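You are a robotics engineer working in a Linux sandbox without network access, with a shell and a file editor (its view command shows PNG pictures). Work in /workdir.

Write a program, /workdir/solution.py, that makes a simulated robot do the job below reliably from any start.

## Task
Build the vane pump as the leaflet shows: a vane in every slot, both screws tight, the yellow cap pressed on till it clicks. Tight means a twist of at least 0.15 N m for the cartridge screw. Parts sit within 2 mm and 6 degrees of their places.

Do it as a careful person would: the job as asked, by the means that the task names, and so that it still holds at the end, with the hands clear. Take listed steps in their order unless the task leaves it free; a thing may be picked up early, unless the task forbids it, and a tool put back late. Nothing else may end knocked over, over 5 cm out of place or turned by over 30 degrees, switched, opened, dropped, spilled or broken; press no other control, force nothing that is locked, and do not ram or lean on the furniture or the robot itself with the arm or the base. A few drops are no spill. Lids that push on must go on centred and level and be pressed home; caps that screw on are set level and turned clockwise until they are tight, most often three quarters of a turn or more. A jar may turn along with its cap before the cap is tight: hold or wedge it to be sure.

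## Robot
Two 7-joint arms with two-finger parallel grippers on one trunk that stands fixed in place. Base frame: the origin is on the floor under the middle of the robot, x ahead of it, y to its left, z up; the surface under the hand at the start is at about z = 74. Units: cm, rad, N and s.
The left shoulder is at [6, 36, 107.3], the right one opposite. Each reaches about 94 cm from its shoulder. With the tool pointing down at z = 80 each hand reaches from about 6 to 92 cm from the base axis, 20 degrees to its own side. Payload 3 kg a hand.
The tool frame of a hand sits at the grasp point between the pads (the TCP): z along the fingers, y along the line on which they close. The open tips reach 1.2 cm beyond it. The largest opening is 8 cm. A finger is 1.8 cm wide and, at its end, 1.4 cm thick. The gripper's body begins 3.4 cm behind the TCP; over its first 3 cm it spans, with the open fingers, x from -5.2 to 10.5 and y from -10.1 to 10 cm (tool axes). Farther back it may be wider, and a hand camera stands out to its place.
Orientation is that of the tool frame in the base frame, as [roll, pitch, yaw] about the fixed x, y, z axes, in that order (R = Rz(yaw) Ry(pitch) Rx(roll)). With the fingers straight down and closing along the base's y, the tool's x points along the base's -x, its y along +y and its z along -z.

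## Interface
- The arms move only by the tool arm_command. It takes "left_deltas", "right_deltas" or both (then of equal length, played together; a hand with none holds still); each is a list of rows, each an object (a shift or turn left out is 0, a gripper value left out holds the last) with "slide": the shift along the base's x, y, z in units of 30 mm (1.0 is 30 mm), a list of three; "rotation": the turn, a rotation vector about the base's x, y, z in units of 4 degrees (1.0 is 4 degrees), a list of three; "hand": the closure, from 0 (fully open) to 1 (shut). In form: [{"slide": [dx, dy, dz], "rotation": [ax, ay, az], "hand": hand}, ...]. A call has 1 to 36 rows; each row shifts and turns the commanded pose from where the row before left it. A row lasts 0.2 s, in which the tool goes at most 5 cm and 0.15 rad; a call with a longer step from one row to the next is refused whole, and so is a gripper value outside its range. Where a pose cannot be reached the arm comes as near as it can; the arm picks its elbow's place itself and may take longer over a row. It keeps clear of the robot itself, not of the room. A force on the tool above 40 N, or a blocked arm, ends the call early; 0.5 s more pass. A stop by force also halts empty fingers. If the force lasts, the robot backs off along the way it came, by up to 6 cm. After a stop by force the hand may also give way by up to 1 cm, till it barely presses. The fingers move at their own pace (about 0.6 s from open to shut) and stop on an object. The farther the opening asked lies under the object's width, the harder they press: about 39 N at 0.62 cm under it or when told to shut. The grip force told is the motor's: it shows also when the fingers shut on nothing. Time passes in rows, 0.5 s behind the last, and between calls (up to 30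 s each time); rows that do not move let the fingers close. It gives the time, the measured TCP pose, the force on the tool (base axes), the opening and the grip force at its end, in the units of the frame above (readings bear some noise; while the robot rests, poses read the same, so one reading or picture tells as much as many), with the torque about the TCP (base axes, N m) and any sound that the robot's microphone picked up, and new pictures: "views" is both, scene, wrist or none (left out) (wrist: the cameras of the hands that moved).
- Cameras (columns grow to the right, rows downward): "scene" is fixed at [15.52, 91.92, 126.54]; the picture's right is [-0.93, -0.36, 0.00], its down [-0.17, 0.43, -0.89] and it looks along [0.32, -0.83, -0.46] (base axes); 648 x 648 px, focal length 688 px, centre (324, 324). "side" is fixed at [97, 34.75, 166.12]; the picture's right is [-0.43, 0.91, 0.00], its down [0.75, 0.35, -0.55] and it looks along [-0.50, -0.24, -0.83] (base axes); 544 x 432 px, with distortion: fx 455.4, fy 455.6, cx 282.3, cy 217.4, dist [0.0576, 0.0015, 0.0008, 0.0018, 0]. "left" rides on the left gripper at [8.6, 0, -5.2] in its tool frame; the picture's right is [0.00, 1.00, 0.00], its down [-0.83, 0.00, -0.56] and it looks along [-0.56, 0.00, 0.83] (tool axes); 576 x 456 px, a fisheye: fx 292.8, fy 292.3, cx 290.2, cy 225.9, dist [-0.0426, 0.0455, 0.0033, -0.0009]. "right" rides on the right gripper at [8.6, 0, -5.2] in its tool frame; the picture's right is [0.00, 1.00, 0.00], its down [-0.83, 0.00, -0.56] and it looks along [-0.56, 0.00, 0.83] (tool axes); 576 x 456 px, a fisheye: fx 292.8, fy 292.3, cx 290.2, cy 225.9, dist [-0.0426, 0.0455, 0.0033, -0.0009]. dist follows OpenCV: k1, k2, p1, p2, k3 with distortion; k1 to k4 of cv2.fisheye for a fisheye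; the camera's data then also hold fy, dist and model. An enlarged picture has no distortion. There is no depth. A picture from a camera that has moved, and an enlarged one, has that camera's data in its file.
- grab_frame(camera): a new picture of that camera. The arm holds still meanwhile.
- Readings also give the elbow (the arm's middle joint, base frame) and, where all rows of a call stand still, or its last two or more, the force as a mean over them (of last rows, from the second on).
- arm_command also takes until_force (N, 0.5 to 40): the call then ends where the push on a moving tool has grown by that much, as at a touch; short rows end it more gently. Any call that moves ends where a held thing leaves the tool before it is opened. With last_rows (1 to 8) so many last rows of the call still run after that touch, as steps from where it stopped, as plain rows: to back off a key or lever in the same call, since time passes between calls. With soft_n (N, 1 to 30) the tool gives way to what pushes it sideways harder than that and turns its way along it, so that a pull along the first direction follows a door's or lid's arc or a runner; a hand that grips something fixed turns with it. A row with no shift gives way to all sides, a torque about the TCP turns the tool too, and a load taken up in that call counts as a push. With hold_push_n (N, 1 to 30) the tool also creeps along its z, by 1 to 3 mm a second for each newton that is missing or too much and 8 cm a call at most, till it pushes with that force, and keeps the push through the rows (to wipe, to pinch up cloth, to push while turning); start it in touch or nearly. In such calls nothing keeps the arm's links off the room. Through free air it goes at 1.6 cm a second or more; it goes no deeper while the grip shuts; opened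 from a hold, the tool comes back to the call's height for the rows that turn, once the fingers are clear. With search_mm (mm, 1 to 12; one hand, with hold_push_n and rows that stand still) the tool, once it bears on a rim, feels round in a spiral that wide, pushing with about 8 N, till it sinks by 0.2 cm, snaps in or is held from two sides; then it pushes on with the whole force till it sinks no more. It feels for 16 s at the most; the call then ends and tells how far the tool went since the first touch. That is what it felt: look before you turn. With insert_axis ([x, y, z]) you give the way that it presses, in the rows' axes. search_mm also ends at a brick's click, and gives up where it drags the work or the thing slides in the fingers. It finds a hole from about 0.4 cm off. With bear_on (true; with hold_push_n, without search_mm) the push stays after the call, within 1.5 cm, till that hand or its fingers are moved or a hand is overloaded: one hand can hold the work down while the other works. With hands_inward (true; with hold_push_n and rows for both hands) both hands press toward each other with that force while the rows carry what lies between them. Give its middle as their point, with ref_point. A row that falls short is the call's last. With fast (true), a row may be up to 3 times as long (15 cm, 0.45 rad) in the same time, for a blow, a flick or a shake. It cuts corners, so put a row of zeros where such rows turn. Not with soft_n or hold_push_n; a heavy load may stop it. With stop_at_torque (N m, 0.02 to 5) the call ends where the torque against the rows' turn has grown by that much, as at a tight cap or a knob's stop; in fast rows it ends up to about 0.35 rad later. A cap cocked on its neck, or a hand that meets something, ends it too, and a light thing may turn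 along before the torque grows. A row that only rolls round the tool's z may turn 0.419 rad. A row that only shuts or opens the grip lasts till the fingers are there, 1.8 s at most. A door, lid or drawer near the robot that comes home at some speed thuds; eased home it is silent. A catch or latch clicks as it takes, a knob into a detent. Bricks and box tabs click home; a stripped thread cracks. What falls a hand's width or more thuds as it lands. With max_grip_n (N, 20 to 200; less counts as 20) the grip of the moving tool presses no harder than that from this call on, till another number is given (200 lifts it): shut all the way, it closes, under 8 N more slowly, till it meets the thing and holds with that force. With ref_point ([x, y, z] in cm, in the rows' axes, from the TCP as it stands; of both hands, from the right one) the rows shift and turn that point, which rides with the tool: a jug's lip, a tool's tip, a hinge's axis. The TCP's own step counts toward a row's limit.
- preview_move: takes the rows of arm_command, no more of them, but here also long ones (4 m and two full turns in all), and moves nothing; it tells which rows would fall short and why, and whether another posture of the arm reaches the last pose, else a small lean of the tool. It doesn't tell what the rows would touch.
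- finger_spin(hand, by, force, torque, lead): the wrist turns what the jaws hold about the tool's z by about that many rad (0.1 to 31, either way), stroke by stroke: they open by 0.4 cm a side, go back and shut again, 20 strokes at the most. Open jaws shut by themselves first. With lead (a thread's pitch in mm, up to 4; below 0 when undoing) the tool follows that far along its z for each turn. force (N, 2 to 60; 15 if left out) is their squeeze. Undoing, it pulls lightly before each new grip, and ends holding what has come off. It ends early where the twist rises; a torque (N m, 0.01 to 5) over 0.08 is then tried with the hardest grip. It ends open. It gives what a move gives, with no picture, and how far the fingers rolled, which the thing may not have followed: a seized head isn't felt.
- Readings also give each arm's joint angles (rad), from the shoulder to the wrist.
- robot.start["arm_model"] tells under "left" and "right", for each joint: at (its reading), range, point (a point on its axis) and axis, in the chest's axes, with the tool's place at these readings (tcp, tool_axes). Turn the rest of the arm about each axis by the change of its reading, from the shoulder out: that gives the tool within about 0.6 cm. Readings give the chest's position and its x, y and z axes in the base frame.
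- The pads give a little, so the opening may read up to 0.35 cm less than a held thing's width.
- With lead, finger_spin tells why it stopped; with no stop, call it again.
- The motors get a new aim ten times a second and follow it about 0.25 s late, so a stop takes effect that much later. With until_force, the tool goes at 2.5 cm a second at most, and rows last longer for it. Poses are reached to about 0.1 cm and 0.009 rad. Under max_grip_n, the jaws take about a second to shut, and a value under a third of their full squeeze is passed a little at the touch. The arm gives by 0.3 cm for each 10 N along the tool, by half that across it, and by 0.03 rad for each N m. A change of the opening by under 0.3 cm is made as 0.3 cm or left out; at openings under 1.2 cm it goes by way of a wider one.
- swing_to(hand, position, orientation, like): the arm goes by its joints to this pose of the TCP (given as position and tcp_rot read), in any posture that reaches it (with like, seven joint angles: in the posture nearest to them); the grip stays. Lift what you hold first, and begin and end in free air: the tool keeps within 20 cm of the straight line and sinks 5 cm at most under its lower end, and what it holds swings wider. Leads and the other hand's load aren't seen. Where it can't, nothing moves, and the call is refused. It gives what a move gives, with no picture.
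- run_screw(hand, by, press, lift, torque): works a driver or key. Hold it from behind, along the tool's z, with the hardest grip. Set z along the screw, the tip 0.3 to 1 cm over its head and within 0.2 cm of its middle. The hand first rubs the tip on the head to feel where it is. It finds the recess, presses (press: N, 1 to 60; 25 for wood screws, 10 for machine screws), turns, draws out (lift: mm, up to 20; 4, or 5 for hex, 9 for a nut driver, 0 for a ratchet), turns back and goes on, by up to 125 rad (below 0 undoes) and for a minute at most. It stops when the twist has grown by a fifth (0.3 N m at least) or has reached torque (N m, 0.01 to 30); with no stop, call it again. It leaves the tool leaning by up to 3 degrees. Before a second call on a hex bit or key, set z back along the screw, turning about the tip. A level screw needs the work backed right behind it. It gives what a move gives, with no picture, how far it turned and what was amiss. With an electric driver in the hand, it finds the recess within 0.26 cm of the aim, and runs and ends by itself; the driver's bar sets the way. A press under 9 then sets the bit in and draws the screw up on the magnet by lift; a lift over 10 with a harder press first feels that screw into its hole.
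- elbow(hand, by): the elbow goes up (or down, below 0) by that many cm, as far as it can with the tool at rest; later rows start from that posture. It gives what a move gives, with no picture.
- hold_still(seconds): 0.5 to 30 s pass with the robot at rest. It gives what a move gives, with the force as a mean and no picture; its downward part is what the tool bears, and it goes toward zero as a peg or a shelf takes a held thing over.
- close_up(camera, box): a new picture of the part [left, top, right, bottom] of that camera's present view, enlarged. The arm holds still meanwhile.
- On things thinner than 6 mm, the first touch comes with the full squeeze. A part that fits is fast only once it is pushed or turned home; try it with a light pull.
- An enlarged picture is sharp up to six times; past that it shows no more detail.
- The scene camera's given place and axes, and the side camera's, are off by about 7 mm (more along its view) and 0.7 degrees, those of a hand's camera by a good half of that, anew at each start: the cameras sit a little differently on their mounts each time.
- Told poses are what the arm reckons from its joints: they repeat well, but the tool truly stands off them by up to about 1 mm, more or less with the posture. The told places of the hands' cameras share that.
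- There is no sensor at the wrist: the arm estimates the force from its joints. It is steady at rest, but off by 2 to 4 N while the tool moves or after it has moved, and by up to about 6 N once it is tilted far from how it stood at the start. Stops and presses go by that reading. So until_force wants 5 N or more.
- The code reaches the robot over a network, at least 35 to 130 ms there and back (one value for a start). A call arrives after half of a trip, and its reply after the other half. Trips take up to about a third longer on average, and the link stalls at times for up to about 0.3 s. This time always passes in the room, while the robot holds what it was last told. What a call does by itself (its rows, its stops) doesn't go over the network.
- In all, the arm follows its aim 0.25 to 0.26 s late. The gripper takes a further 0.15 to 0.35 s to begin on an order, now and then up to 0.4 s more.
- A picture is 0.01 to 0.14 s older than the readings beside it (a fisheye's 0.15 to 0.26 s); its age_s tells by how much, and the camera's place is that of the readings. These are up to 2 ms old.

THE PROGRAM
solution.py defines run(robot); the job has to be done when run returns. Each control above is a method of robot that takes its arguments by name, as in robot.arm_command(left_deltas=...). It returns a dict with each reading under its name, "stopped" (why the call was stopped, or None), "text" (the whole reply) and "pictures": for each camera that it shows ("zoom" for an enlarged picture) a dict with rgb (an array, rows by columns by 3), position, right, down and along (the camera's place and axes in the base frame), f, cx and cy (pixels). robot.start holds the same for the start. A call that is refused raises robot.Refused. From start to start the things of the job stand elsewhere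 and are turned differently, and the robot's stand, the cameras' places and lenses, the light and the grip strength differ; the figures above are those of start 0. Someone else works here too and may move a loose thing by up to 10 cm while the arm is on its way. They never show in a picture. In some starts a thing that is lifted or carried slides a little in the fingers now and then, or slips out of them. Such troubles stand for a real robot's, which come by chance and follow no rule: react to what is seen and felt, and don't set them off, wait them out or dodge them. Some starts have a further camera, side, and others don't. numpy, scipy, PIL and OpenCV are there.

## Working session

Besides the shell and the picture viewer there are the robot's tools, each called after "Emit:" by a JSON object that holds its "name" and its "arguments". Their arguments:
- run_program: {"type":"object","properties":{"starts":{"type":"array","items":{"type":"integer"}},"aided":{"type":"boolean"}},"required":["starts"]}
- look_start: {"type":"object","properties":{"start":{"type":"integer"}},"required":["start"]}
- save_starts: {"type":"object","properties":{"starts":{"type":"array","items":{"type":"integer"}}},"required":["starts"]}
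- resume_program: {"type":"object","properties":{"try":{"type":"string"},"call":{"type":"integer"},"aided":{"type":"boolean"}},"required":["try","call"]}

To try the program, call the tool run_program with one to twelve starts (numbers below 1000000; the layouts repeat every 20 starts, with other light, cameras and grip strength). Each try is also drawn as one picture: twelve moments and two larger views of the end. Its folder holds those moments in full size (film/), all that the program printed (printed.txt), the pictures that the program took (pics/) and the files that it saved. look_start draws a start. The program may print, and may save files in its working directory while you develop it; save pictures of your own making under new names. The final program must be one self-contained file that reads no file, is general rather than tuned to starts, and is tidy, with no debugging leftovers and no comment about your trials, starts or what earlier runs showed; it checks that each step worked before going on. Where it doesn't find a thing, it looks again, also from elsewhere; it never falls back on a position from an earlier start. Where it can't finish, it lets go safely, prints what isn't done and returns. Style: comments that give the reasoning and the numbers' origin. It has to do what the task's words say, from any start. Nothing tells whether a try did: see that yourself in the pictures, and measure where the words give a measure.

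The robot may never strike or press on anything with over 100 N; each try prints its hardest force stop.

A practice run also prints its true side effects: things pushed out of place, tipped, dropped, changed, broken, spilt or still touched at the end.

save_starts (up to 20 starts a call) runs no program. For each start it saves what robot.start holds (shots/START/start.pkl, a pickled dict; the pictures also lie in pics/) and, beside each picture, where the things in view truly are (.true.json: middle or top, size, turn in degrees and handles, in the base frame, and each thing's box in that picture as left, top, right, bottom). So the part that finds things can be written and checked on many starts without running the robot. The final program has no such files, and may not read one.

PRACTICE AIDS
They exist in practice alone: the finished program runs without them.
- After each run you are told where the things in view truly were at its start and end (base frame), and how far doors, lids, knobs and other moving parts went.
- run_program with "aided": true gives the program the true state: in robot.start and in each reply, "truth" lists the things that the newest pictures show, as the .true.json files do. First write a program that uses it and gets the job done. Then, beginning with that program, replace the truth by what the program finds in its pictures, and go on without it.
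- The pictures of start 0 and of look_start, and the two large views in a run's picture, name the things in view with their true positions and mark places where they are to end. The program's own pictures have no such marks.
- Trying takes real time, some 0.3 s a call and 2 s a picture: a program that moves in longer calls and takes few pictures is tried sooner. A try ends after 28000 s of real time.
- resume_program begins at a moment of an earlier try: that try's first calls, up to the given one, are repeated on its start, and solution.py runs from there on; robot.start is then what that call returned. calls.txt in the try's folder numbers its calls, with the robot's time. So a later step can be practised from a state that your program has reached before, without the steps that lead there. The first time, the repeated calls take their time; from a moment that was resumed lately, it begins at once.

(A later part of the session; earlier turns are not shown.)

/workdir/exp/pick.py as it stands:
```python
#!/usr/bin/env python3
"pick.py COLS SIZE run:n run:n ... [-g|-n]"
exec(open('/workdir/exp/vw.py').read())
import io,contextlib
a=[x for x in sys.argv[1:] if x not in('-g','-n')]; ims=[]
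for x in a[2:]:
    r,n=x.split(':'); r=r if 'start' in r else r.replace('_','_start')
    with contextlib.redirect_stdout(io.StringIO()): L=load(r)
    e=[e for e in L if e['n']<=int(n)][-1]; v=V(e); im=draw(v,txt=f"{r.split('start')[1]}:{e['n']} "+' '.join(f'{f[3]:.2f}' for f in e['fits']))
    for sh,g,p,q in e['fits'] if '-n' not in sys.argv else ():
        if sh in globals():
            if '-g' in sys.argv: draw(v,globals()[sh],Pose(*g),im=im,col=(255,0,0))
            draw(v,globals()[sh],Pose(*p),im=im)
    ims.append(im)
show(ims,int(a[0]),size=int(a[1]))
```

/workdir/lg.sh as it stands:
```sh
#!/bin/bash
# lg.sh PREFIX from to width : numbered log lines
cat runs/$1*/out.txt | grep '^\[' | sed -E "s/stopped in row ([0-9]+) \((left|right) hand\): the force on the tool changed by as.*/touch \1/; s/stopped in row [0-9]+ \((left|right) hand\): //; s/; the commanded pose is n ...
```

```bash
cd /workdir; cat src/60_parts.py; grep -n "HOLDER\|RACKED\|KEY" src/20_shapes.py src/40_survey.py src/70_bench.py | head -40
```

```text
# ---------------------------------------------------------------- the parts and how to hold them

# shape:  its edges when it stands free
# solids: (radius, half thickness or None if round, bottom, top) of the pieces that make it up
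# grips:  (distance from its axis, angle in degrees, what the jaws read, a cost) of places to grip it upright
# tips:   how high over its foot the finger tips are then
Kind = namedtuple("Kind", "shape solids grips tips")


def all_round(width):
    return [(0, degrees, width, 0) for degrees in range(0, 180, 18)]


KINDS = {
    "pin": Kind(PIN, [(0.4, None, 0, PIN_LONG)], all_round(0.7), 2.3),
    # The ring is wider than the jaws open: one finger goes into its bore.
    "ring": Kind(RING, [(4.4, None, 0, THICK)],
                 [(3.77, 0, 1.25, 0), (3.77, 180, 1.25, 0), (3.585, 90, 1.6, 0.4), (3.585, 270, 1.6, 0.4)], 1.1),
    # Rotor, vane and bush are held by their top only, as the fingers can't follow them in.
    "rotor": Kind(ROTOR, [(2.7, None, 0, THICK)], all_round(5.35), 1.25),
    "vane": Kind(VANE, [(0.6, 0.2, 0, THICK)], [(0, 90, 0.35, 0), (0, 0, 1.15, 20)], 1.4),
    "plate": Kind(PLATE, [(4.4, None, 0, DISC), (2.12, None, DISC, 1.45), (1.8, None, 1.45, THICK)],
                  all_round(4.18), 0.95),
    "bush": Kind(BUSH, [(0.88, None, 0, 1.75), (1.3, None, 1.75, BUSH_TALL)], all_round(2.55), 1.3),
    "screw": Kind(SCREW, [(0.39, None, 0.1, SHANK), (0.65, None, SHANK, SHANK + HEAD)], all_round(1.25), SHANK + 0.2),
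    "cap": Kind(CAP, [(2.14, None, 0, CAP_TALL)], all_round(4.18), 0.25),
    "key": Kind(KEY, [(0.33, None, 0, 8), (3.8, 0.8, 8, 10)], [(0, 90, 1.57, 0)], 8.1),
}
ROUND_ABOUT = np.radians(np.arange(0, 360, 18))
# In rack or holder: what shows of a part, and how high its foot is over the bench.
RACKED = {"pin": (PIN_IN_HOLE, 0.6), "vane": (VANE_IN_RACK, 0.5), "key": (KEY_IN_HOLE, 0.6)}
# The other ways in which a part comes to rest: the lean of its axis, and its turn about the axis.
# Screw, bush and key slope as they lie, being thicker at the top.
RESTS = {"pin": [(PI / 2, 0)], "vane": [(PI / 2, PI / 2), (PI / 2, 0)], "bush": [(PI / 2 - 0.235, 0), (PI, 0)],
         "screw": [(PI / 2 - 0.068, 0)], "key": [(PI / 2 - 0.058, PI / 2)]}
PRONE = ("screw", "key")          # these don't stand on their tips

# With the fingers at the bench, the hand can tilt 0.92 rad with the camera up and 0.65 rad with
# it down. So what lies is taken at nearly the first tilt, and stands when the hand has the second.
STEEP, SWING = 0.86, 1.51
# Grips across a part that isn't upright: how far from its foot, the tilts, and a cost.
# A vane's width may lie between the very edges of the pads.
ACROSS = {"screw": [(SHANK + HEAD / 2, (0, 0.3, 0.75), 0), (2.7, (0, 0.3), 1), (1.3, (0, 0.3, 0.6), 2)],
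          "pin": [(3.1, (0, 0.3, 0.75, STEEP), 0), (1.9, (0, 0.3), 0), (0.3, (0, 0.6), 1)],
          "vane": [(1.8, (0.6, STEEP), 0), (1.1, (0, 0.3), 0), (-0.2, (0, 0.3), 1.5), (2.4, (0, 0.3), 1.5)],
          "bush": [(1.87, (0, 0.3, 0.75, STEEP), 0), (0.3, (0, STEEP), 1)],
          "key": [(5.5, (0, 0.3, 0.75), 0), (6.8, (0,), 0.5)]}

# width: what the jaws will read; opening: how wide they come down
Grip = namedtuple("Grip", "tool width opening cost")


def tool_at(tips, yaw, tilt):
    """The tool's pose with the finger tips' lowest corner as low as `tips`, and their middle over it."""
    R = tool_axes(yaw, tilt)
    return Pose(tips - TIP * R[:, 2] + 0.9 * abs(np.sin(tilt)) * UP, R)


def corners(solid):
    radius, half, bottom, top = solid
    if half is None:
        return np.vstack([arc(radius, z, 16, start=-PI / 16, end=31 * PI / 16)[:, :3] for z in (bottom, top)])
    return block((-radius, radius), (-half, half), (bottom, top), (3, 2, 2))


class Part:
    """A loose part. `known` is "exactly" after a close look, "roughly" for one that shows but
    fits no resting pose (it leans on something), and None where it has to be looked for."""

    def __init__(self, name, pose, racked=False, known=None, failed=()):
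        self.name, self.kind = name, KINDS[name]
        self.pose, self.racked, self.known = pose, racked, known
        self.failed = list(failed)    # (side, tool pose) of grips that came to nothing

    @property
    def upright(self):
        return self.pose.lean < 0.4

    @property
    def ready(self):
        """Whether it can go into the pump in one grip. A lying screw can: it is turned up on the way."""
        return self.known == "exactly" and (self.upright or self.name == "screw")

    @property
    def shape(self):
        return RACKED[self.name][0] if self.racked else self.kind.shape

    @property
    def length(self):
        return self.kind.solids[-1][3]

    @property
    def centre(self):
        """Its middle in its own frame. Of the key, the handle is what shows from afar."""
        return (9 if self.name == "key" else self.length / 2) * UP

    def middle(self):
        return self.pose.out(self.centre)

    def size(self):
        if self.name == "key":
            return 4.0 if self.upright else 8.0
        return max(np.hypot(solid[0], self.length / 2) for solid in self.kind.solids)

    def outline(self):
        """Points on its surface, in its own frame."""
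        return np.vstack([corners(solid) for solid in self.kind.solids])

    def bottom(self):
        return float(self.pose.out(self.outline())[:, 2].min())

    def resting(self, R):
        """Its pose in orientation R with its middle over the origin and its lowest point at z = 0."""
        return Pose(at_height(-R @ self.centre, -(self.outline() @ R[2]).min()), R)

    def rests(self):
        leans = [(0, 0)] * (self.name not in PRONE) + RESTS.get(self.name, [])
        return [self.resting(turn([0, lean, 0]) @ about_z(spin)) for lean, spin in leans]

    def likenesses(self):
        """Poses in which it looks the same: pin and vane end for end, round things upside down turned."""
        if self.pose.lean > 2.6:
            return [self.pose * standing((0, 0, 0), angle) for angle in np.arange(0, 2 * PI, PI / 4)]
        flipped = self.pose * Pose(self.length * UP, turn([PI, 0, 0]))
        return [self.pose] + [flipped] * (self.name in ("pin", "vane"))

    def bearing(self):
        """The way in which its top points, seen from above; upside down, a way fixed in the part."""
        x, y, _ = self.pose.R[:, 2] if self.pose.lean < 2.6 else -self.pose.R[:, 0]
        return float(np.arctan2(y, x))

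    def stood_up(self):
        """Its orientations when turned toward upright as far as one grip allows, the best first.
        One upside down gets only onto its side, and may be left to fall the last bit."""
        swings = (self.pose.lean, SWING) if self.pose.lean < 1.6 else (SWING, SWING - 0.12)
        return [turn(swing * heading(self.bearing() - PI / 2)) @ self.pose.R for swing in swings]

    def posts(self):
        """Upright cylinders (x, y, radius, top) that enclose it."""
        posts = []
        for solid in self.kind.solids:
            radius, half, bottom, top = solid
            half = half or radius
            highest, inset = self.pose.out(corners(solid))[:, 2].max(), min(half, (top - bottom) / 2)
            counts = (int(1.5 * (radius - half) / half) + 1, 1, 1 if self.upright else 6)
            centres = self.pose.out(block((half - radius, radius - half), (0, 0), (bottom + inset, top - inset), counts))
            posts += [(x, y, half, highest) for x, y, _ in centres]
        return posts

    def width(self, way, station=None):
        """What the jaws read when they close this way on it, `station` from its foot."""
        points = np.vstack([corners(solid) for solid in self.kind.solids
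                            if station is None or solid[2] - 0.9 < station < solid[3] + 0.9])
        return float(np.ptp(self.pose.out(points) @ way)) - 0.06

    def grips(self):
        """The ways to take it. A tilt gets past obstacles and farther out."""
        ways = []
        if self.upright:
            for radius, degrees, width, cost in self.kind.grips:
                point = self.pose.out(polar(radius, degrees, self.kind.tips))
                ways += [(tool_at(point, self.pose.yaw + np.radians(degrees + side), tilt), width, cost + 12 * abs(tilt))
                         for side in (-90, 90) for tilt in ((0,) if self.name == "key" else (0, 0.3, -0.2, 0.6))]
        else:
            places = [(station, 0, 0, tilts, cost) for station, tilts, cost in ACROSS[self.name]]
            if self.length < 6 and self.pose.lean < 2.6:  # by its ends, also off centre beside an obstacle
                places += [(self.length / 2, aside, PI / 2, (0, 0.3, 0.6), 2 + abs(aside))
                           for aside in (0, -0.6, 0.6, -1, 1) if abs(aside) < self.kind.solids[-1][0] + 0.41]
            bearing, floor = self.bearing(), self.bottom()
            for station, aside, angle, tilts, cost in places:
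                point = self.pose.out(station * UP) + aside * heading(bearing + PI / 2)
                point[2] = max(point[2] - 0.6, floor + 0.08)
                width = self.width(heading(bearing + angle + PI / 2), None if angle else station)
                # The shift brings the low corner of a tilted pad, not its middle, to the part.
                ways += [(tool_at(point - 0.45 * np.sin(2 * tilt) * heading(yaw), yaw, tilt), width, cost + tilt)
                         for yaw in bearing + angle + np.array([0, PI]) for tilt in tilts]
        spare = 2.2 if self.known == "roughly" else 1.2
        return [Grip(tool, width, min(width + spare, 8), cost) for tool, width, cost in ways]

    def turned(self, angle):
        """The part as it would be if turned about its middle. Jaws that come askew turn it so."""
        pivot = standing(self.middle())
        return Part(self.name, pivot * standing((0, 0, 0), angle) * pivot.inverse() * self.pose,
                    known="exactly", failed=self.failed)

    def failures_at(self, point):
        return sum(apart(tool.p, point) < self.size() + 1.5 for _, tool in self.failed)


def let_go_at(width):
    """Jaws open by at least 3 mm, and go to openings under 1.2 cm by way of wider ones."""
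    return max(width + 0.55, 1.25)


def clearance(posts, points):
    """How far the points are from every post (x, y, radius, top)."""
    low, high = points.min(axis=0), points.max(axis=0)
    near = posts[(posts[:, :2] + posts[:, 2:3] > low[:2] - 3).all(axis=1)
                 & (posts[:, :2] - posts[:, 2:3] < high[:2] + 3).all(axis=1) & (posts[:, 3] > low[2] - 3)]
    beside = np.hypot(points[:, :1] - near[:, 0], points[:, 1:2] - near[:, 1]) - near[:, 2]
    return np.maximum(beside, points[:, 2:] - near[:, 3]).min(initial=3)


def room_for(posts, tool, opening):
    """What is left round the hand beyond a margin of 0.5 mm at the fingers and 5 mm elsewhere.
    The bench's height is known exactly, so half of that margin does there."""
    fingers, hand = (tool.out(points) for points in hand_points(opening))
    if fingers[:, 2].min() < TABLE + 0.04 or hand[:, 2].min() < TABLE + 0.25:
        return -np.inf
    return min(clearance(posts, fingers) - 0.05, (clearance(posts, hand) - 0.5) / 2)
src/20_shapes.py:143:KEY_IN_HOLE = Shape(handle(), boxes=HANDLE, period=PI)
src/20_shapes.py:144:KEY = Shape(handle() + [arc(0.3, 0, 12)], [(0.32, 0, 8)], HANDLE, outlined=True, period=PI)
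src/70_bench.py:8:PIN_RACK_TOP, HOLDER_TOP = 2.35, 3.6
src/70_bench.py:49:            posts.append((*self.holder.p[:2], 2.6, TABLE + HOLDER_TOP))
src/70_bench.py:134:                self.holder = spot.pose.raised(RACKED["key"][1])
```

```bash
cd /workdir; python3 exp/pick.py 3 480 033_38:808 033_38:817 033_38:823 033_38:829 033_38:950 033_38:964; ./lg.sh 033_start38 826 862 170 50 | grep -v "set_down\|TROUBLE"; ./lg.sh 033_start38 946 968 170 50
```

```text
[826] r n4 t=1625.8 p=[ 57.06 -44.84 89.48] e=[-0.12 0.02 -0.01] r=[0 0 0] F=[1.8, 1.6, -1.8] o=0.58
[827] r n3 t=1626.9 p=[ 57. -44.8 84.96] e=[-0.12 0.04 0.05] r=[ 5 -1 -5] F=[1.6, 0.1, -0.8] o=0.58
[829] key hold False [ 2.71 -0.03 4.73] -0.753
[830] r n4 {uf8} t=1629.8 p=[ 57.13 -44.81 83.48] e=[0.01 0.03 0.17] r=[ 4 0 -5] F=[1.5, 2.6, 0.1] o=0.58 STOP touch 4
[831] r n1 t=1630.6 p=[ 56.99 -44.85 83.49] e=[-0.14 -0.04 0.01] r=[1 0 1] F=[1.4, 2.5, -0.4] o=0.58
[832] r n4 t=1631.9 p=[ 56.98 -44.8 89.45] e=[-0.15 0.01 -0.03] r=[1 1 0] F=[2.3, 0.5, -2.1] o=0.58
[833] r n3 t=1633.1 p=[ 57.01 -44.89 84.94] e=[-0.11 -0.05 0.03] r=[-4 -2 4] F=[1.5, 1.1, -0.4] o=0.58
[835] key hold True [ 2.64 -0.03 4.77] -0.747
[836] r n4 {uf8} t=1636.0 p=[ 57.03 -44.9 83.49] e=[-0.06 -0.02 0.19] r=[ 1 -4 5] F=[1.3, 0.4, -1.1] o=0.58 STOP touch 4
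[837] r n1 t=1636.8 p=[ 57.04 -44.89 83.49] e=[0.01 0.01 0. ] r=[ 0 -2 0] F=[1.2, 0.3, -1.3] o=0.58
[838] r n4 t=1638.2 p=[ 56.98 -44.88 89.44] e=[-0.05 0.02 -0.05] r=[ 1 -1 1] F=[2.3, 0.1, -1.1] o=0.58
[839] r n3 t=1639.3 p=[ 57.04 -44.88 84.87] e=[-0.05 -0. -0.03] r=[ 0 2 -4] F=[1.9, -0.2, -1.1] o=0.58
[841] key hold True [ 2.6 -0.03 4.8 ] -0.744
[842] r n4 {uf8} t=1642.2 p=[ 57.12 -44.94 83.48] e=[ 0.05 -0.04 0.19] r=[ 0 0 -5] F=[2.6, 0.0, -0.5] o=0.58 STOP touch 4
[843] r n1 t=1643.0 p=[ 57.11 -44.93 83.48] e=[-0.01 0.01 0. ] r=[1 1 1] F=[2.5, 0.0, -0.5] o=0.58
[844] r n4 t=1644.3 p=[ 57.04 -44.9 89.43] e=[-0.08 0.04 -0.05] r=[1 1 0] F=[1.3, 1.0, -2.2] o=0.58
[845] r n3 t=1645.5 p=[ 57.02 -44.84 84.87] e=[-0.05 0.06 -0.02] r=[2 0 5] F=[1.0, 1.0, -0.6] o=0.58
[847] key hold True [ 2.55 -0.02 4.83] -0.739
[848] r n4 {uf8} t=1648.4 p=[ 57.05 -44.94 83.48] e=[-0.01 -0.01 0.19] r=[ 4 -2 5] F=[1.1, -0.5, -0.7] o=0.58 STOP touch 4
[849] r n1 t=1649.2 p=[ 57.04 -44.94 83.48] e=[-0.01 0. 0. ] r=[0 0 0] F=[1.1, -0.7, -0.4] o=0.58
[850] r n4 t=1650.5 p=[ 57.01 -44.9 89.47] e=[-0.04 0.04 -0.01] r=[1 1 1] F=[1.9, 1.7, -1.5] o=0.58
[851] r n3 t=1651.7 p=[ 57. -44.89 84.86] e=[-0.06 0.04 -0.03] r=[-4 4 -3] F=[2.0, -0.1, -1.6] o=0.58
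[853] key hold True [ 2.53 -0.03 4.85] -0.735
[854] r n4 {uf8} t=1654.6 p=[ 57.1 -44.89 83.47] e=[0.05 0.04 0.17] r=[-2 3 -3] F=[2.2, 0.6, 0.3] o=0.58 STOP touch 4
[855] r n1 t=1655.4 p=[ 56.99 -44.92 83.48] e=[-0.11 -0.03 0.01] r=[0 0 0] F=[2.3, 0.8, 0.0] o=0.58
[856] r n4 t=1656.7 p=[ 57. -44.84 89.46] e=[-0.1 0.05 -0.01] r=[0 0 0] F=[1.2, 1.9, -1.6] o=0.58
[857] r n3 t=1657.9 p=[ 56.93 -44.97 84.93] e=[-0.12 -0.04 0.03] r=[-1 1 -3] F=[1.3, 0.6, -0.7] o=0.58
[859] key hold False [ 2.53 -0.03 4.85] -0.735
[860] r n4 {uf8} t=1660.5 p=[ 57. -44.98 83.46] e=[-0.05 -0.05 0.16] r=[-2 1 -4] F=[0.9, 0.6, 2.5] o=0.58
[861] r n1 t=1661.3 p=[ 57.01 -44.97 83.46] e=[-0.04 -0.04 0.16] r=[-2 0 6] F=[0.0, -0.2, 6.5] o=0.58
[862] r n1 t=1662.0 p=[ 57.02 -44.95 83.45] e=[-0.03 -0.02 0.15] r=[-4 -1 -2] F=[0.3, 0.4, 8.8] o=0.58
[946] l n1 t=1799.7 p=[ 53.96 -15.06 75.59] e=[0.04 0. 0.01] r=[-2 0 -1] F=[-3.3, -1.1, 1.7] o=0.58
[947] l n4 {uf25} t=1801.9 p=[ 53.99 -15.03 79.58] e=[0.07 0.03 0. ] r=[0 0 0] F=[-1.7, -1.7, 0.5] o=0.58
[947] set_down [ 47.01 -32.78 74.6 ] y18.7 l0.0 tilt -0.76
[948] l n19 t=1807.0 p=[ 46.73 -31.9 84.38] e=[-0.01 -0.02 0.11] r=[-1 -1 2] F=[-0.5, -1.0, 1.0] o=0.58
[950] key hold True [ 3.35 -0. 4.83] -0.773
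[951] l n4 {uf8} t=1809.6 p=[ 46.81 -31.86 82.59] e=[ 0.08 -0.02 0.05] r=[1 3 1] F=[-0.2, -2.2, 2.2] o=0.58
[952] l n1 t=1810.4 p=[ 46.65 -31.88 82.57] e=[-0.08 -0.04 0.03] r=[ 2 -6 0] F=[0.2, -2.5, 2.3] o=0.58
[953] l n1 t=1811.2 p=[ 46.7 -31.8 82.56] e=[-0.03 0.04 0.02] r=[0 3 1] F=[-0.4, -2.5, 2.0] o=0.58
[954] l n1 t=1811.9 p=[ 46.77 -31.88 82.51] e=[ 0.04 -0.04 -0.03] r=[0 3 1] F=[-0.1, -2.4, 2.0] o=0.58
[955] l n1 t=1812.7 p=[ 46.77 -31.86 82.62] e=[ 0.04 -0.02 0.08] r=[ 2 -6 0] F=[-0.3, -2.3, 2.1] o=0.58
[956] l n10 {uf8} t=1814.3 p=[ 46.76 -31.89 82.3 ] e=[ 0.03 -0.05 2.06] r=[ -1 -10 2] F=[-0.1, -1.6, 2.3] o=0.58 STOP touch 5
[957] l n9 {uf16} t=1816.1 p=[ 46.79 -31.86 82.29] e=[ 0.06 -0.02 2.05] r=[-6 -1 2] F=[0.1, -1.4, 2.3] o=0.58 STOP touch 6
[958] l n1 t=1816.8 p=[ 46.64 -31.78 82.52] e=[-0.09 0.06 0.03] r=[5 1 2] F=[0.6, -1.7, 0.5] o=0.58
[959] l n3 {'hold_push_n': 10, 'search_mm': 4, 'insert_axis': [0, 0, -1]} t=1834.0 p=[ 46.8 -31.73 81.94] e=[ 0.07 0.11 -0.55] r=[ 0 -6 -11] F=[1.5, 0.3, 9.1] o=0.55 >>['
[959] TROUBLE the key doesn't go into the hole
[960] l n1 t=1834.8 p=[ 46.79 -31.73 81.94] e=[-0.01 0. 0. ] r=[2 1 0] F=[1.6, 0.4, 9.0] o=0.55
[961] l n4 t=1836.2 p=[ 46.78 -31.57 87.5 ] e=[-0.02 0.16 -0.44] r=[ 8 10 9] F=[0.8, -0.8, 1.0] o=0.55
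[961] set_down [ 47.04 -41.58 74.6 ] y45.0 l0.0 tilt -0.77
[962] l n6 t=1838.0 p=[ 46.36 -40.95 84.19] e=[-0.01 -0.08 0.05] r=[-5 -3 1] F=[0.3, -1.7, 2.7] o=0.55
[964] key hold True [ 3.53 -0.04 4.95] -0.745
[965] l n3 {uf8} t=1840.4 p=[ 46.56 -41.03 82.74] e=[ 0.02 -0.03 -0.04] r=[ 1 -4 3] F=[-1.6, -0.7, 3.3] o=0.55
[966] l n1 t=1841.2 p=[ 46.57 -41.05 82.8 ] e=[ 0.03 -0.05 0.02] r=[ 0 -3 1] F=[-1.5, -0.8, 3.4] o=0.55
[967] l n1 t=1841.9 p=[ 46.54 -40.97 82.8 ] e=[-0. 0.03 0.02] r=[-3 4 2] F=[-1.7, -0.8, 2.8] o=0.55
[968] l n10 {uf8} t=1844.0 p=[ 46.5 -41.05 81.9 ] e=[-0.04 -0.05 1.42] r=[-2 6 1] F=[-0.9, -1.3, 2.2] o=0.55 STOP touch 8
```

View /workdir/m1.png

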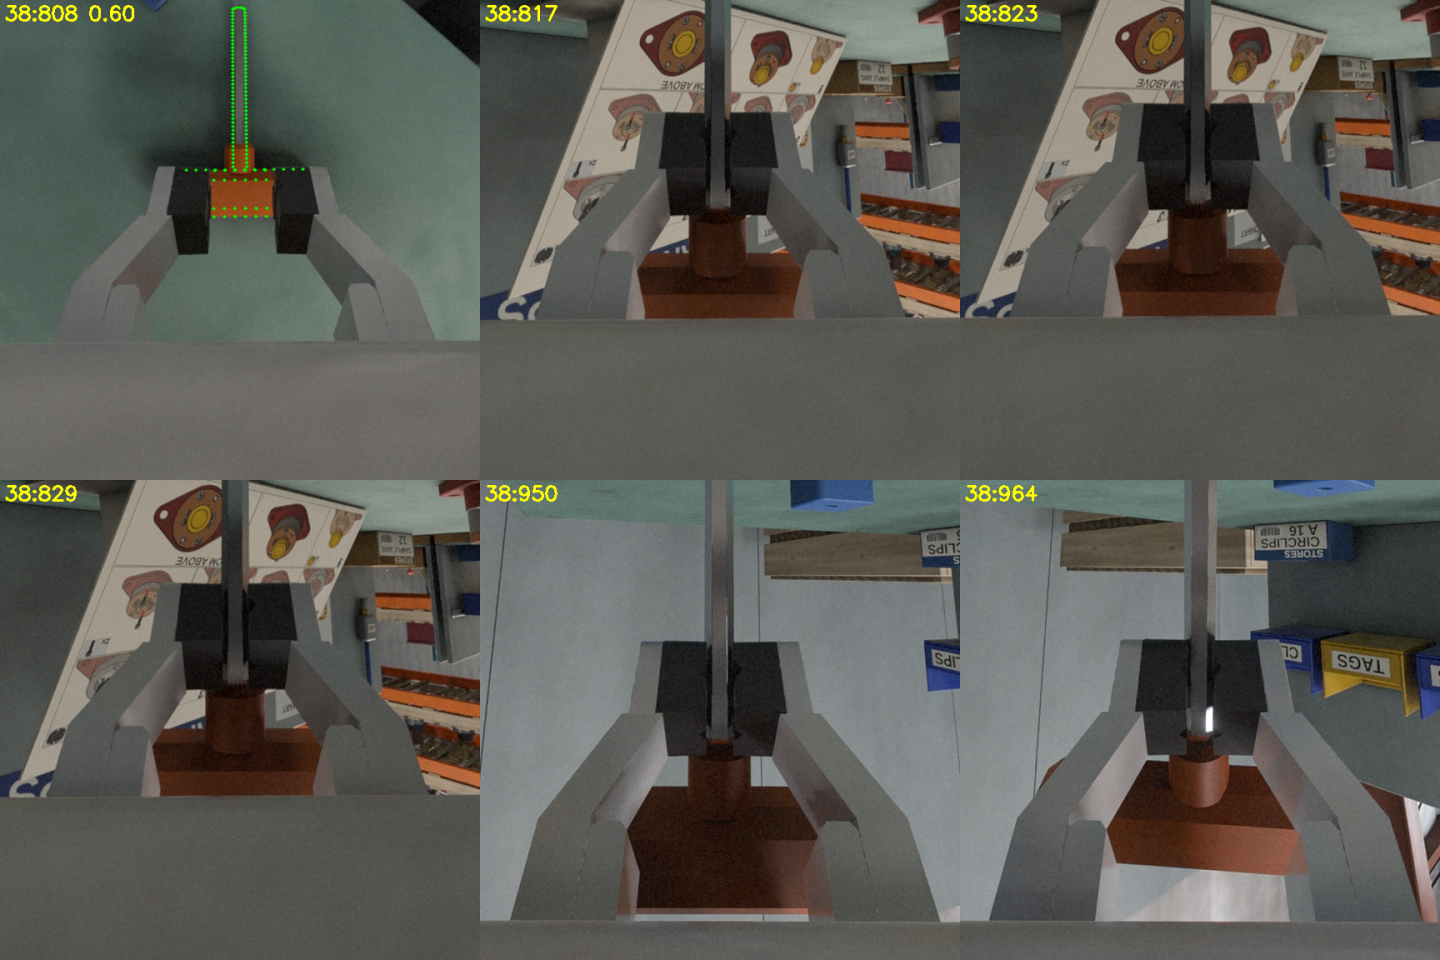

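```bash
cd /workdir; cat src/50_arm.py; cat exp/vw.py | head -50
```

```text
# ---------------------------------------------------------------- an arm

class Trouble(Exception):
    """A step didn't go as it should; it can be tried again after a fresh look."""


def hand_points(opening):
    """Points on the fingers and on the rest of the hand, in tool axes. The sizes are the task's,
    split up as a side view of the hand shows them."""
    profile = [(0, TIP), (0.7, TIP), (1.4, TIP), (1.4, 0.3), (1.35, -0.6), (1.8, -1.2), (2.2, -1.8), (2.5, -2.3)]
    fingers = [(x, side * (opening / 2 + out), z) for out, z in profile
               for x in (-0.9, -0.45, 0, 0.45, 0.9) for side in (-1, 1)]
    return np.array(fingers), HAND


HAND = np.vstack([block((-2.4, 2.4), (-10.2, 10.2), (-11, -3.4), (4, 15, 3)),        # palm
                  block((-5.2, -3), (-1.8, 1.8), (-8.5, -4.3), (2, 3, 3)),           # box on its back
                  block((7.4, 9.8), (-1.8, 1.8), (-5.1, -5.1), (2, 3, 1)),           # camera's face
                  block((8, 11.2), (-1.8, 1.8), (-9, -7.5), (3, 3, 2)),              # its back
                  block((3.5, 5.5), (-1, 1), (-7, -7), (2, 2, 1)),                   # its bracket
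                  block((-4.5, 4.5), (-9.5, 9.5), (-16, -12), (3, 7, 2)),            # flange and buttons
                  block((-6, 6), (-6, 6), (-30, -18), (4, 4, 4))])                   # wrist


class Arm:
    def __init__(self, robot, readings, side):
        self.robot, self.readings, self.side = robot, readings, side
        self.sign = 1 if side == "left" else -1
        self.shoulder = np.array([6, 36 * self.sign, 107.3])
        self.mount = np.zeros(6)
        self.lens, self.rested, self.heard = None, False, ""
        self.missed = []              # poses that it fell short of
        self.aim = self.pose()        # rows count from the pose last commanded, not from the one reached

    def read(self, name):
        return self.readings[f"{self.side}_{name}"]

    def pose(self):
        return Pose(self.read("position"), Rotation.from_euler("xyz", self.read("tcp_rot")).as_matrix())

    def azimuth(self, point):
        return float(np.arctan2(*(point - self.shoulder)[1::-1]))

    def yaw(self, pose):
        """The tool's yaw counted as the last joint must go: its 328 degrees lie 45 off centre."""
        middle = self.azimuth(pose.p - 20 * pose.R[:, 2]) - self.sign * PI / 4
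        return middle + wrap(np.arctan2(-pose.R[0, 1], pose.R[1, 1]) - middle)

    def stretch(self, pose):
        """From the shoulder to the wrist, which lies 20.7 cm behind the TCP and 8.8 cm aside
        (from the arm's model). The arm is straight at 71.9 cm."""
        behind = pose.p - 20.7 * pose.R[:, 2] - self.shoulder
        along = behind @ pose.R[:, 2]
        return float(np.hypot(along, np.sqrt(behind @ behind - along ** 2) - 8.8))

    def wrist_bend(self, pose):
        """Joint 6 with the elbow up: the angle from forearm to fingers. It ends at -0.58 rad. By the
        arm's model the links are 32.7 and 39.3 cm long, and the forearm's axis is 0.21 rad off its line."""
        behind = pose.p - 20.7 * pose.R[:, 2] - self.shoulder
        out = np.hypot(*behind[:2])
        tilt = np.arctan2(pose.R[:2, 2] @ behind[:2] / out, -pose.R[2, 2])
        x, z = out - 8.8 * np.cos(tilt), behind[2] - 8.8 * np.sin(tilt)
        corner = np.arccos(min((x * x + z * z + 39.3 ** 2 - 32.7 ** 2) / (2 * 39.3 * np.hypot(x, z)), 1))
        return PI / 2 - (corner + 0.21 - np.arctan2(z, x)) - tilt

    def reaches(self, pose):
        off_centre = self.yaw(pose) - self.azimuth(pose.p - 20 * pose.R[:, 2]) + self.sign * PI / 4
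        slant = PI - pose.lean
        return 18 < self.stretch(pose) < 70.3 and abs(off_centre) < 2.65 - 0.3 * slant and self.wrist_bend(pose) > -0.52

    def track(self, start, goal, step):
        """Poses from start to goal, at most `step` cm and 0.14 rad apart. The way curves round the
        shoulder: a straight one may pass so near to it that the elbow can't fold enough."""
        ends = np.array([(apart(pose.p, self.shoulder), self.azimuth(pose.p), pose.p[2]) for pose in (start, goal)])
        length = np.linalg.norm((ends[1] - ends[0]) * [1, ends[:, 0].max(), 1])
        yaws = self.yaw(start), self.yaw(goal)
        leans = [about_z(-yaw) @ pose.R for yaw, pose in zip(yaws, (start, goal))]
        tilting = turn_between(*leans)
        angle = np.hypot(yaws[1] - yaws[0], np.linalg.norm(tilting))
        count, poses = int(np.ceil(max(length / step, angle / 0.14, 1))), []
        for t in np.arange(1, count + 1) / count:
            radius, azimuth, z = ends[0] + t * (ends[1] - ends[0])
            poses.append(Pose(at_height(self.shoulder + radius * heading(azimuth), z),
                              about_z(yaws[0] + t * (yaws[1] - yaws[0])) @ turn(t * tilting) @ leans[0]))
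        return poses

    def call(self, control, **arguments):
        try:
            reply = getattr(self.robot, control)(**arguments)
        except self.robot.Refused as refusal:
            self.aim = self.pose()
            raise Trouble(f"{control} was refused: {refusal}")
        self.readings.update(reply)
        self.heard += str(reply.get("heard", ""))
        self.rested = control != "arm_command"
        return reply

    def play(self, rows, **options):
        for first in range(0, len(rows), 36):
            reply = self.call("arm_command", **{f"{self.side}_deltas": rows[first:first + 36]}, **options)
            if reply["stopped"]:
                break
        return reply

    def move(self, *goals, step=4.5, opening=None, **options):
        """Go through the goals. Returns whether the last was reached with no stop."""
        rows = []
        for goal in goals:
            for pose in self.track(self.aim, goal, step):
                rows.append({"slide": ((pose.p - self.aim.p) / 3).tolist(),
                             "rotation": (np.degrees(turn_between(self.aim.R, pose.R)) / 4).tolist()})
                self.aim = pose
        if opening is not None:
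            rows[0]["hand"] = 1 - opening / 8
        stopped = self.play(rows, **options)["stopped"]
        now = self.pose()
        miss, skew = np.linalg.norm(now.p - self.aim.p), np.linalg.norm(turn_between(now.R, self.aim.R))
        if stopped or miss > 0.25 or skew > 0.02:
            self.aim = now
        return not stopped and miss < 0.6 and skew < 0.05

    def settle(self, goal, within=0.035, point=(0, 0, 0)):
        """The joints stick by up to a millimetre at the tool; small extra steps take most of it out.
        What counts is where `point` (tool axes) gets."""
        for _ in range(4):
            now = self.pose()
            miss, skew = goal.out(point) - now.out(point), turn_between(now.R, goal.R)
            if np.hypot(*miss[:2]) < within and np.linalg.norm(skew) < 0.008:
                break
            self.aim = Pose(goal.p - 0.8 * (goal.p - now.p), turn(-0.8 * skew) @ goal.R)
            self.move(goal)

    def set_jaws(self, opening):
        self.play([{"hand": 1 - opening / 8}])
        return self.read("opening")

    def rest(self):
        """A picture is up to 0.26 s old, so one taken right after a move shows the end of the move."""
        if not self.rested:
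            self.call("hold_still", seconds=0.5)

    def view(self, picture):
        return View(picture, self.pose(), self.mount, self.read("opening"))

    def look_round(self):
        self.rest()
        self.lens = self.call("grab_frame", camera=self.side)["pictures"][self.side]
        return self.view(self.lens)

    def look(self, point, radius):
        """An enlarged picture of what lies within `radius` of a point."""
        self.rest()
        ray = (self.pose() * Pose(CAMERA.p + self.mount[:3], CAMERA.R)).into(point)
        height, width = self.lens["rgb"].shape[:2]
        # Under a sixth of the picture's width, enlarging shows no more.
        half = int(np.clip(self.lens["f"] * np.arctan(radius / np.linalg.norm(ray)), width / 12, height / 2 - 1))
        u, v = np.clip(pixels(self.lens, ray), half, [width - half, height - half]).astype(int).tolist()
        reply = self.call("close_up", camera=self.side, box=[u - half, v - half, u + half, v + half])
        return self.view(reply["pictures"]["zoom"])
import sys,pickle,glob,time,os
for f in sorted(glob.glob('/workdir/src/[0-9]*.py')): exec(compile(open(f).read(),f,'exec'))
np.set_printoptions(precision=3,suppress=True,linewidth=170)
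MR=np.array([-.407,.08,.285,.0048,.0011,.0037])
def V(e,m=None):
    v=View(e['pic'],Pose(*e['pose']),e.get('mount',np.zeros(6)) if m is None else m,e.get('open',8)); v.tag=e['tag']; v.h=e['h']; v.e=e; return v
def load(run): return pickle.load(open(f'/workdir/runs/{run}/log.pkl','rb'))
def show(ims,cols,f='/workdir/m1.png',size=None):
    if size: ims=[cv2.resize(i,(size,size*i.shape[0]//i.shape[1]),interpolation=cv2.INTER_AREA) for i in ims]
    h=max(i.shape[0] for i in ims);w=max(i.shape[1] for i in ims)
    M=np.zeros((h*((len(ims)+cols-1)//cols),w*cols,3),np.uint8)
    for k,i in enumerate(ims): M[k//cols*h:k//cols*h+i.shape[0],k%cols*w:k%cols*w+i.shape[1]]=i if i.ndim==3 else i[...,None]
    cv2.imwrite(f,M[...,::-1])
def draw(v,shape=None,pose=None,txt='',gam=.75,im=None,col=(0,255,0)):
    if im is None: im=(255*(v.rgb/255.)**gam).astype(np.uint8)
    if shape is not None:
        for u in v.project(pose.out(shape.seen(v,pose)[:,:3])): cv2.circle(im,(int(u[0]*16),int(u[1]*16)),20,col,-1,cv2.LINE_AA,4)
    cv2.putText(im,txt,(5,24),0,.8,(255,255,0),2)
    return im
def load(run):
    L=pickle.load(open(f'/workdir/runs/{run}/log.pkl','rb'))
    F=sorted((f for f in glob.glob(f"/workdir/runs/{run}/pics/*.png") if int(os.path.basename(f).split('_')[0])>0),key=lambda f:int(os.path.basename(f).split('_')[0]))
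    if L and 'rgb' not in L[0]['pic']:
        if len(F)!=len(L): print('pictures',len(F),'log',len(L))
        for e,f in zip(L[::-1],F[::-1]): e['file']=f
    return L
_V=V
def V(e,m=None):
    if 'rgb' not in e['pic']: e=dict(e,pic=dict(e['pic'],rgb=cv2.imread(e['file'])[...,::-1].copy()))
    return _V(e,m)
```

```bash
cd /workdir; python3 exp/pick.py 3 480 033_38:816 033_38:822 033_38:949 -n; sed -n 125,150p src/20_shapes.py
```

```text
              + bolt_holes(DISC, 0.479, 0.479), [(1.75, DISC, THICK)], period=PI)
BUSH_TOP = Shape([arc(1.27, BUSH_TALL, 32), arc(0.635, BUSH_TALL, 20)])
BUSH = Shape(BUSH_TOP.edges + [arc(1.3, BUSH_TALL - 0.25, 16), arc(0.87, 0, 24), arc(0.6, 0, 16)],
             [(0.88, 0, BUSH_TALL - 0.25), (1.3, BUSH_TALL - 0.25, BUSH_TALL)], outlined=True)
CAP = Shape([arc(2.14, CAP_TALL - 0.08, 40), arc(2.14, 0, 40)], [(2.14, 0, CAP_TALL - 0.08)], outlined=True)
PIN = Shape([arc(0.28, PIN_LONG, 12), arc(0.4, PIN_LONG - 0.12, 12), arc(0.4, 0.12, 12), arc(0.28, 0, 12)],
            [(0.4, 0.12, PIN_LONG - 0.12)], outlined=True)
PIN_IN_HOLE = Shape([arc(0.28, PIN_LONG, 16), arc(0.4, PIN_LONG - 0.12, 16)],
                    [(0.4, 1.9, PIN_LONG - 0.12)], outlined=True)
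VANE_TOP = rectangle(0.56, 0.15, THICK, (8, 6)) + rectangle(0.6, 0.2, THICK - 0.05, (8, 6))
VANE_IN_RACK = Shape(VANE_TOP, boxes=[(0.6, 0.2, 0, THICK - 0.05)], period=PI)
VANE = Shape(VANE_TOP + rectangle(0.6, 0.2, 0.05, (8, 8))
             + [line((x, y, 0), (x, y, THICK), 8) for x in (-0.57, 0.57) for y in (-0.2, 0.2)],
             boxes=[(0.56, 0.2, 0.05, THICK - 0.05)], period=PI)
SCREW = Shape([arc(0.62, SHANK + HEAD, 20), arc(0.65, SHANK, 20), arc(0.25, 0, 10)],
              [(0.38, 0.3, SHANK), (0.65, SHANK, SHANK + HEAD)], outlined=True)
SCREW_HEAD = Shape(SCREW.edges[:2], SCREW.rounds[1:], outlined=True)
HANDLE = [(3.4, 0.4, 8.02, 9.98), (3.4, 0.79, 8.4, 9.6), (3.6, 0.6, 8.3, 9.7), (3.79, 0.4, 8.4, 9.6)]
KEY_IN_HOLE = Shape(handle(), boxes=HANDLE, period=PI)
KEY = Shape(handle() + [arc(0.3, 0, 12)], [(0.32, 0, 8)], HANDLE, outlined=True, period=PI)

# The pump as it looks from above at its stages, in the body's frame.
PUMP_WITH_RING = Shape(ring_top(FACE + THICK) + [SHAFT_TOP], SHAFT, period=PI)
PUMP_WITH_ROTOR = Shape(rotor_slots(FACE + THICK) + [SHAFT_TOP], SHAFT, period=PI)
DECK = FACE + THICK + DISC                            # the plate's disc, on which the screws bear
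PUMP_WITH_PLATE = Shape([arc(4.39, DECK, 48), arc(1.72, FACE + 2 * THICK, 24)] + bolt_holes(DECK, 0.479, 0.479),
```

View /workdir/m1.png

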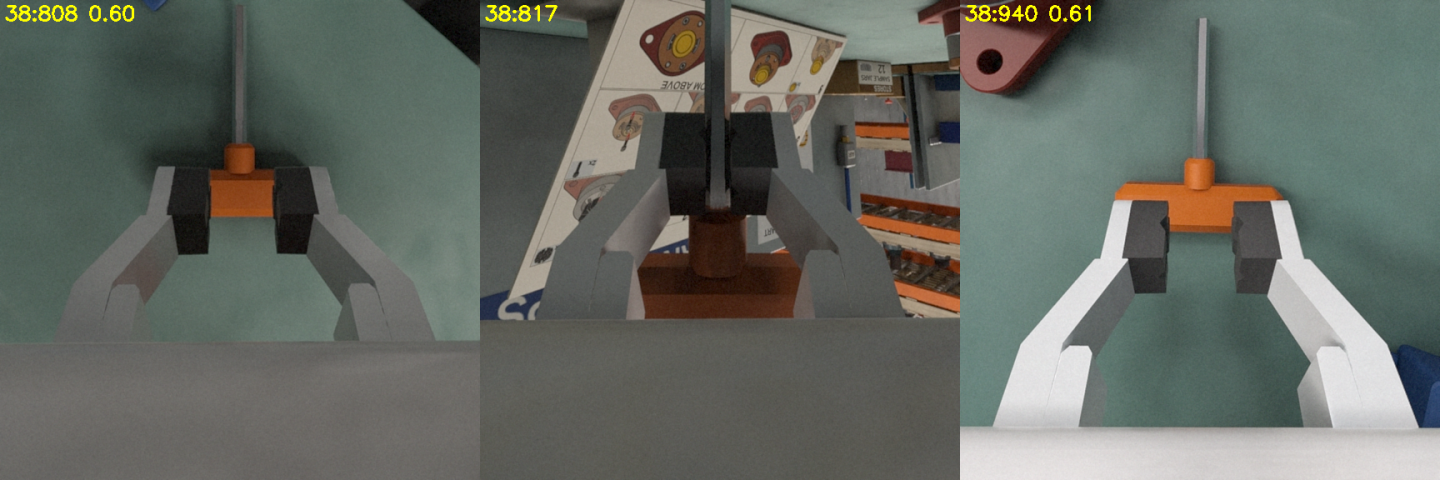

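```bash
cd /workdir; cat exp/dev.py; cat exp/drop.py; cat src/90_run.py
```

```text
# ======== development hooks
import pickle, time, base64, traceback, zlib
np.set_printoptions(precision=2,suppress=True,linewidth=200)
_print=print
def print(*a,**k):
    if not str(a[0]).startswith('once more'): _print(*a,**k)
LOG=[]; NC=[0]; T0=time.time()
def out(*a): print(f'[{NC[0]}]',*a,file=open('out.txt','a'))
class Spy:
    def __init__(s,r): s._r=r; s.start=r.start; s.Refused=r.Refused
    def __getattr__(s,n):
        f=getattr(s._r,n)
        def g(**k):
            NC[0]+=1; r=f(**k)
            if 'truth' in r: TRUTH[:]=r['truth']['things'] if isinstance(r['truth'],dict) else r['truth']
            return r
        return g
TRUTH=[]
def fp(p): return f"{p.p} y{np.degrees(p.yaw):.1f} l{np.degrees(p.lean):.1f}"
def hook(owner,name,after):
    f=owner[name] if isinstance(owner,dict) else getattr(owner,name)
    def g(*a,**k):
        r=f(*a,**k); after(r,*a,**k); return r
    owner.__setitem__(name,g) if isinstance(owner,dict) else setattr(owner,name,g)
def _call(r,a,control,**k):
    if control in('close_up','grab_frame') or control=='hold_still' and k['seconds']==.5: return
    p=a.pose(); rows=k.get(a.side+'_deltas',[])
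    opt={x:y for x,y in k.items() if not x.endswith('_deltas')}
    ex=[x for x in r['text'].split('\n') if not x.startswith(('left','right','chest','time_s','stopped','stops so far'))]
    out(f"   {a.side[0]} {control[:4]} n{len(rows)} {opt or ''} t={r['time_s']} p={p.p} e={p.p-a.aim.p} r={np.round(1000*turn_between(a.aim.R,p.R)).astype(int)} F={a.read('ft_force')} Tz={a.read('ft_torque')[2]} o={a.read('opening')} g={a.read('gripper_force')}"+(f" STOP {r['stopped'][:150]}" if r['stopped'] else '')+(f" >>{ex}" if ex else ''))
def _view(v,a,pic):
    v.n=NC[0]; LOG.append(dict(n=NC[0],tag='',h=a.side,pose=(v.tool.p,v.tool.R),pic={k:x for k,x in pic.items() if k!='rgb'},open=v.opening,mount=a.mount.copy(),fits=[]))
    v.log=LOG[-1]
def sname(sh): return next((k for k,x in globals().items() if x is sh),'?')
def _loc(r,v,sh,g,*a,**k):
    v.log['fits'].append((sname(sh),(g.p,g.R),(r[0].p,r[0].R),r[1])); out(f" locate#{v.n} {sname(sh)} {fp(r[0])} d={r[0].p-g.p} q={r[1]:.2f}")
def _hgt(r,v,sh,g,hs):
    p=g.raised(r[0]); v.log['fits'].append((sname(sh),(g.p,g.R),(p.p,p.R),r[1])); out(f" height#{v.n} {sname(sh)} rise={r[0]:.2f} q={r[1]:.2f}")
def _guess(r,v,part,q,c): out(f"  guess#{v.n} {part.name} racked={part.racked} mid={part.middle()} lean={np.degrees(part.pose.lean):.0f} q={q:.2f} cover={c:.2f}")
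hook(Arm,'call',_call); hook(Arm,'view',_view); hook(globals(),'locate',_loc); hook(globals(),'height_of',_hgt); hook(globals(),'note_guess',_guess)
hook(Job,'strays',lambda r,j,v,p: out(f' strays#{v.n}',[tuple(np.round(x.p[:2],1).tolist()) for x in r]))
hook(Job,'find',lambda r,j,p: out(' found',p.name,p.known,'racked' if p.racked else '',fp(p.pose)))
hook(Job,'is_seated',lambda r,j,a,n,s: out(' seated',n,r))
hook(Job,'measure_hold',lambda r,j: j.load.part.name=='key' and out(' key hold',r,j.load.held.p,round(float(np.arcsin(j.load.held.R[0,2])),3)))
def before(owner,name,f):
    g=getattr(owner,name)
    def h(*a,**k): f(*a,**k); return g(*a,**k)
    setattr(owner,name,h)
def tl(t): return np.arcsin(t.R[2,0])
before(Job,'take',lambda j,p: out(' take',p.part.name,p.part.known,p.arm.side,f"cost {p.cost:.1f} yaw {p.arm.yaw(p.grip.tool):.2f} tilt {tl(p.grip.tool):.2f} w {p.grip.width:.2f}"))
before(Job,'set_down',lambda j,g: out(' set_down',fp(g),f"tilt {tl(g*j.load.held.inverse()):.2f}"))
hook(globals(),'fit_mount',lambda r,vs,*a: out(' mount',np.round(vs[0].mount[:3],2),np.round(1000*vs[0].mount[3:]),fp(r[0]),round(r[1],3)))
hook(globals(),'sort_out',lambda r,*a: out(' stock',' '.join(f"{s.kind}({s.pose.p[0]:.1f},{s.pose.p[1]:.1f}){s.score:.2f}" for s in r)))
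hook(globals(),'find_leaflet',lambda r,*a: out(' leaflet',r and fp(r)))
_ti=Trouble.__init__
def _t(s,*a): _ti(s,*a); out('TROUBLE',*a)
Trouble.__init__=_t
def pk(x):
    if isinstance(x,Pose): return ('Pose',x.p,x.R)
    if isinstance(x,Part): return ('Part',{k:pk(v) for k,v in x.__dict__.items() if k!='kind'})
    if isinstance(x,(list,tuple)): return ('L' if isinstance(x,list) else 'T',[pk(v) for v in x])
    return ('V',x)
def up(x):
    if x[0]=='Pose': return Pose(x[1],x[2])
    if x[0]=='Part':
        p=Part.__new__(Part); p.__dict__.update({k:up(v) for k,v in x[1].items()}); p.kind=KINDS[p.name]; return p
    if x[0]=='Spot': return Spot(*[up(v) for v in x[1]])
    if x[0] in'LT': return (list if x[0]=='L' else tuple)(up(v) for v in x[1])
    return x[1]
STATES={}
def snap(job,i):
    d={k:pk(v) for k,v in job.__dict__.items() if k not in('readings','arms','views','load')}
    STATES[i]=pickle.dumps(dict(call=NC[0],i=i,job=d,readings={k:v for k,v in job.readings.items() if k not in('pictures','truth')},arms=[(a.mount.copy(),a.aim.p,a.aim.R,a.lens and {**a.lens,'rgb':a.lens['rgb'].shape}) for a in job.arms]))
def restore(robot,blob):
    S=pickle.loads(zlib.decompress(base64.b64decode(blob))); robot.start={**S['readings'],**{k:v for k,v in robot.start.items() if k.startswith(('left_','right_'))}}
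    job=Job(robot); job.__dict__.update({k:up(v) for k,v in S['job'].items()}); NC[0]=S['call']
    for a,(m,p,R,l) in zip(job.arms,S['arms']): a.mount[:]=m; a.aim=Pose(p,R); a.lens=l and {**l,'rgb':np.zeros(l['rgb'],np.uint8)}
    return job,S['i']
def run(robot):
    robot=Spy(robot)
    job,first=restore(robot,RESUME) if RESUME else (Job(robot),0)
    try:
        if EXPERIMENT: return EXPERIMENT(job)
        for i,st in list(enumerate(job.steps()))[first:LAST]:
            snap(job,i); out(f'=== step {i}',st[0],f"sim {job.readings['time_s']} real {time.time()-T0:.0f}")
            if not job.persist(*st[1:]): out('GAVE UP'); print('GAVE UP',i,st[0]); break
        else: snap(job,i+1)
        out('=== END',f"sim {job.readings['time_s']} real {time.time()-T0:.0f}")
        if LAST is None and hasattr(job,'finish'): job.finish()
    except Exception:
        out('CRASH',traceback.format_exc()[-900:]); print('FAILED',traceback.format_exc()[-200:])
    finally:
        pickle.dump(LOG,open('log.pkl','wb')); pickle.dump({k:zlib.compress(v) for k,v in STATES.items()},open('states.pkl','wb'))
RESUME=None; EXPERIMENT=None; LAST=None
# deliberate drops, to practise the recovery
DROP=dict(rng=None,plan=None,seen={},job=None); PV,PO=.3,.7
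def _take(j,p):
    if DROP['rng'] is None: DROP['rng']=np.random.default_rng(int(abs(j.pump.p[0]*1e4))+NC[0])
    r=DROP['rng']; n=DROP['seen'][id(p.part)]=DROP['seen'].get(id(p.part),0)+1; DROP['job']=j
    DROP['plan']=('lift' if r.random()<.45 else 'carry') if r.random()<((PV if p.part.name=='vane' else PO) if n==1 else .1) else None
before(Job,'take',_take)
_play=Arm.play
def play(a,rows,**k):
    j=DROP['job']; pl=DROP['plan']
    if pl and j.load and j.load.arm is a and len(rows)>=4 and (pl=='lift' or not k.get('until_force')):
        DROP['plan']=None; o=1-min(j.load.width+1.2,8)/8
        if pl=='lift': i=3
        else: i=int(DROP['rng'].integers(0,max(1,min(len(rows)-2,10))))
        rows=[dict(r) for r in rows[:i+3]]; rows[i]['hand']=o
        _play(a,rows+[{}]*(pl=='lift')); p=a.pose().p; r=_play(a,[{},{},{'hand':1}]); r=_play(a,[{'hand':1}])
        out('DROP',pl,j.load.part.name,p); a.readings['stopped']='dev drop'; return {**r,'stopped':'dev drop'}
    return _play(a,rows,**k)
Arm.play=play


def run(robot):
    job = Job(robot)
    steps = job.steps()
    while steps and job.persist(*steps[0][1:]):
        steps.pop(0)
    job.finish()
    print("not done: " + ", ".join(step[0] for step in steps) if steps else "the pump is built")
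```

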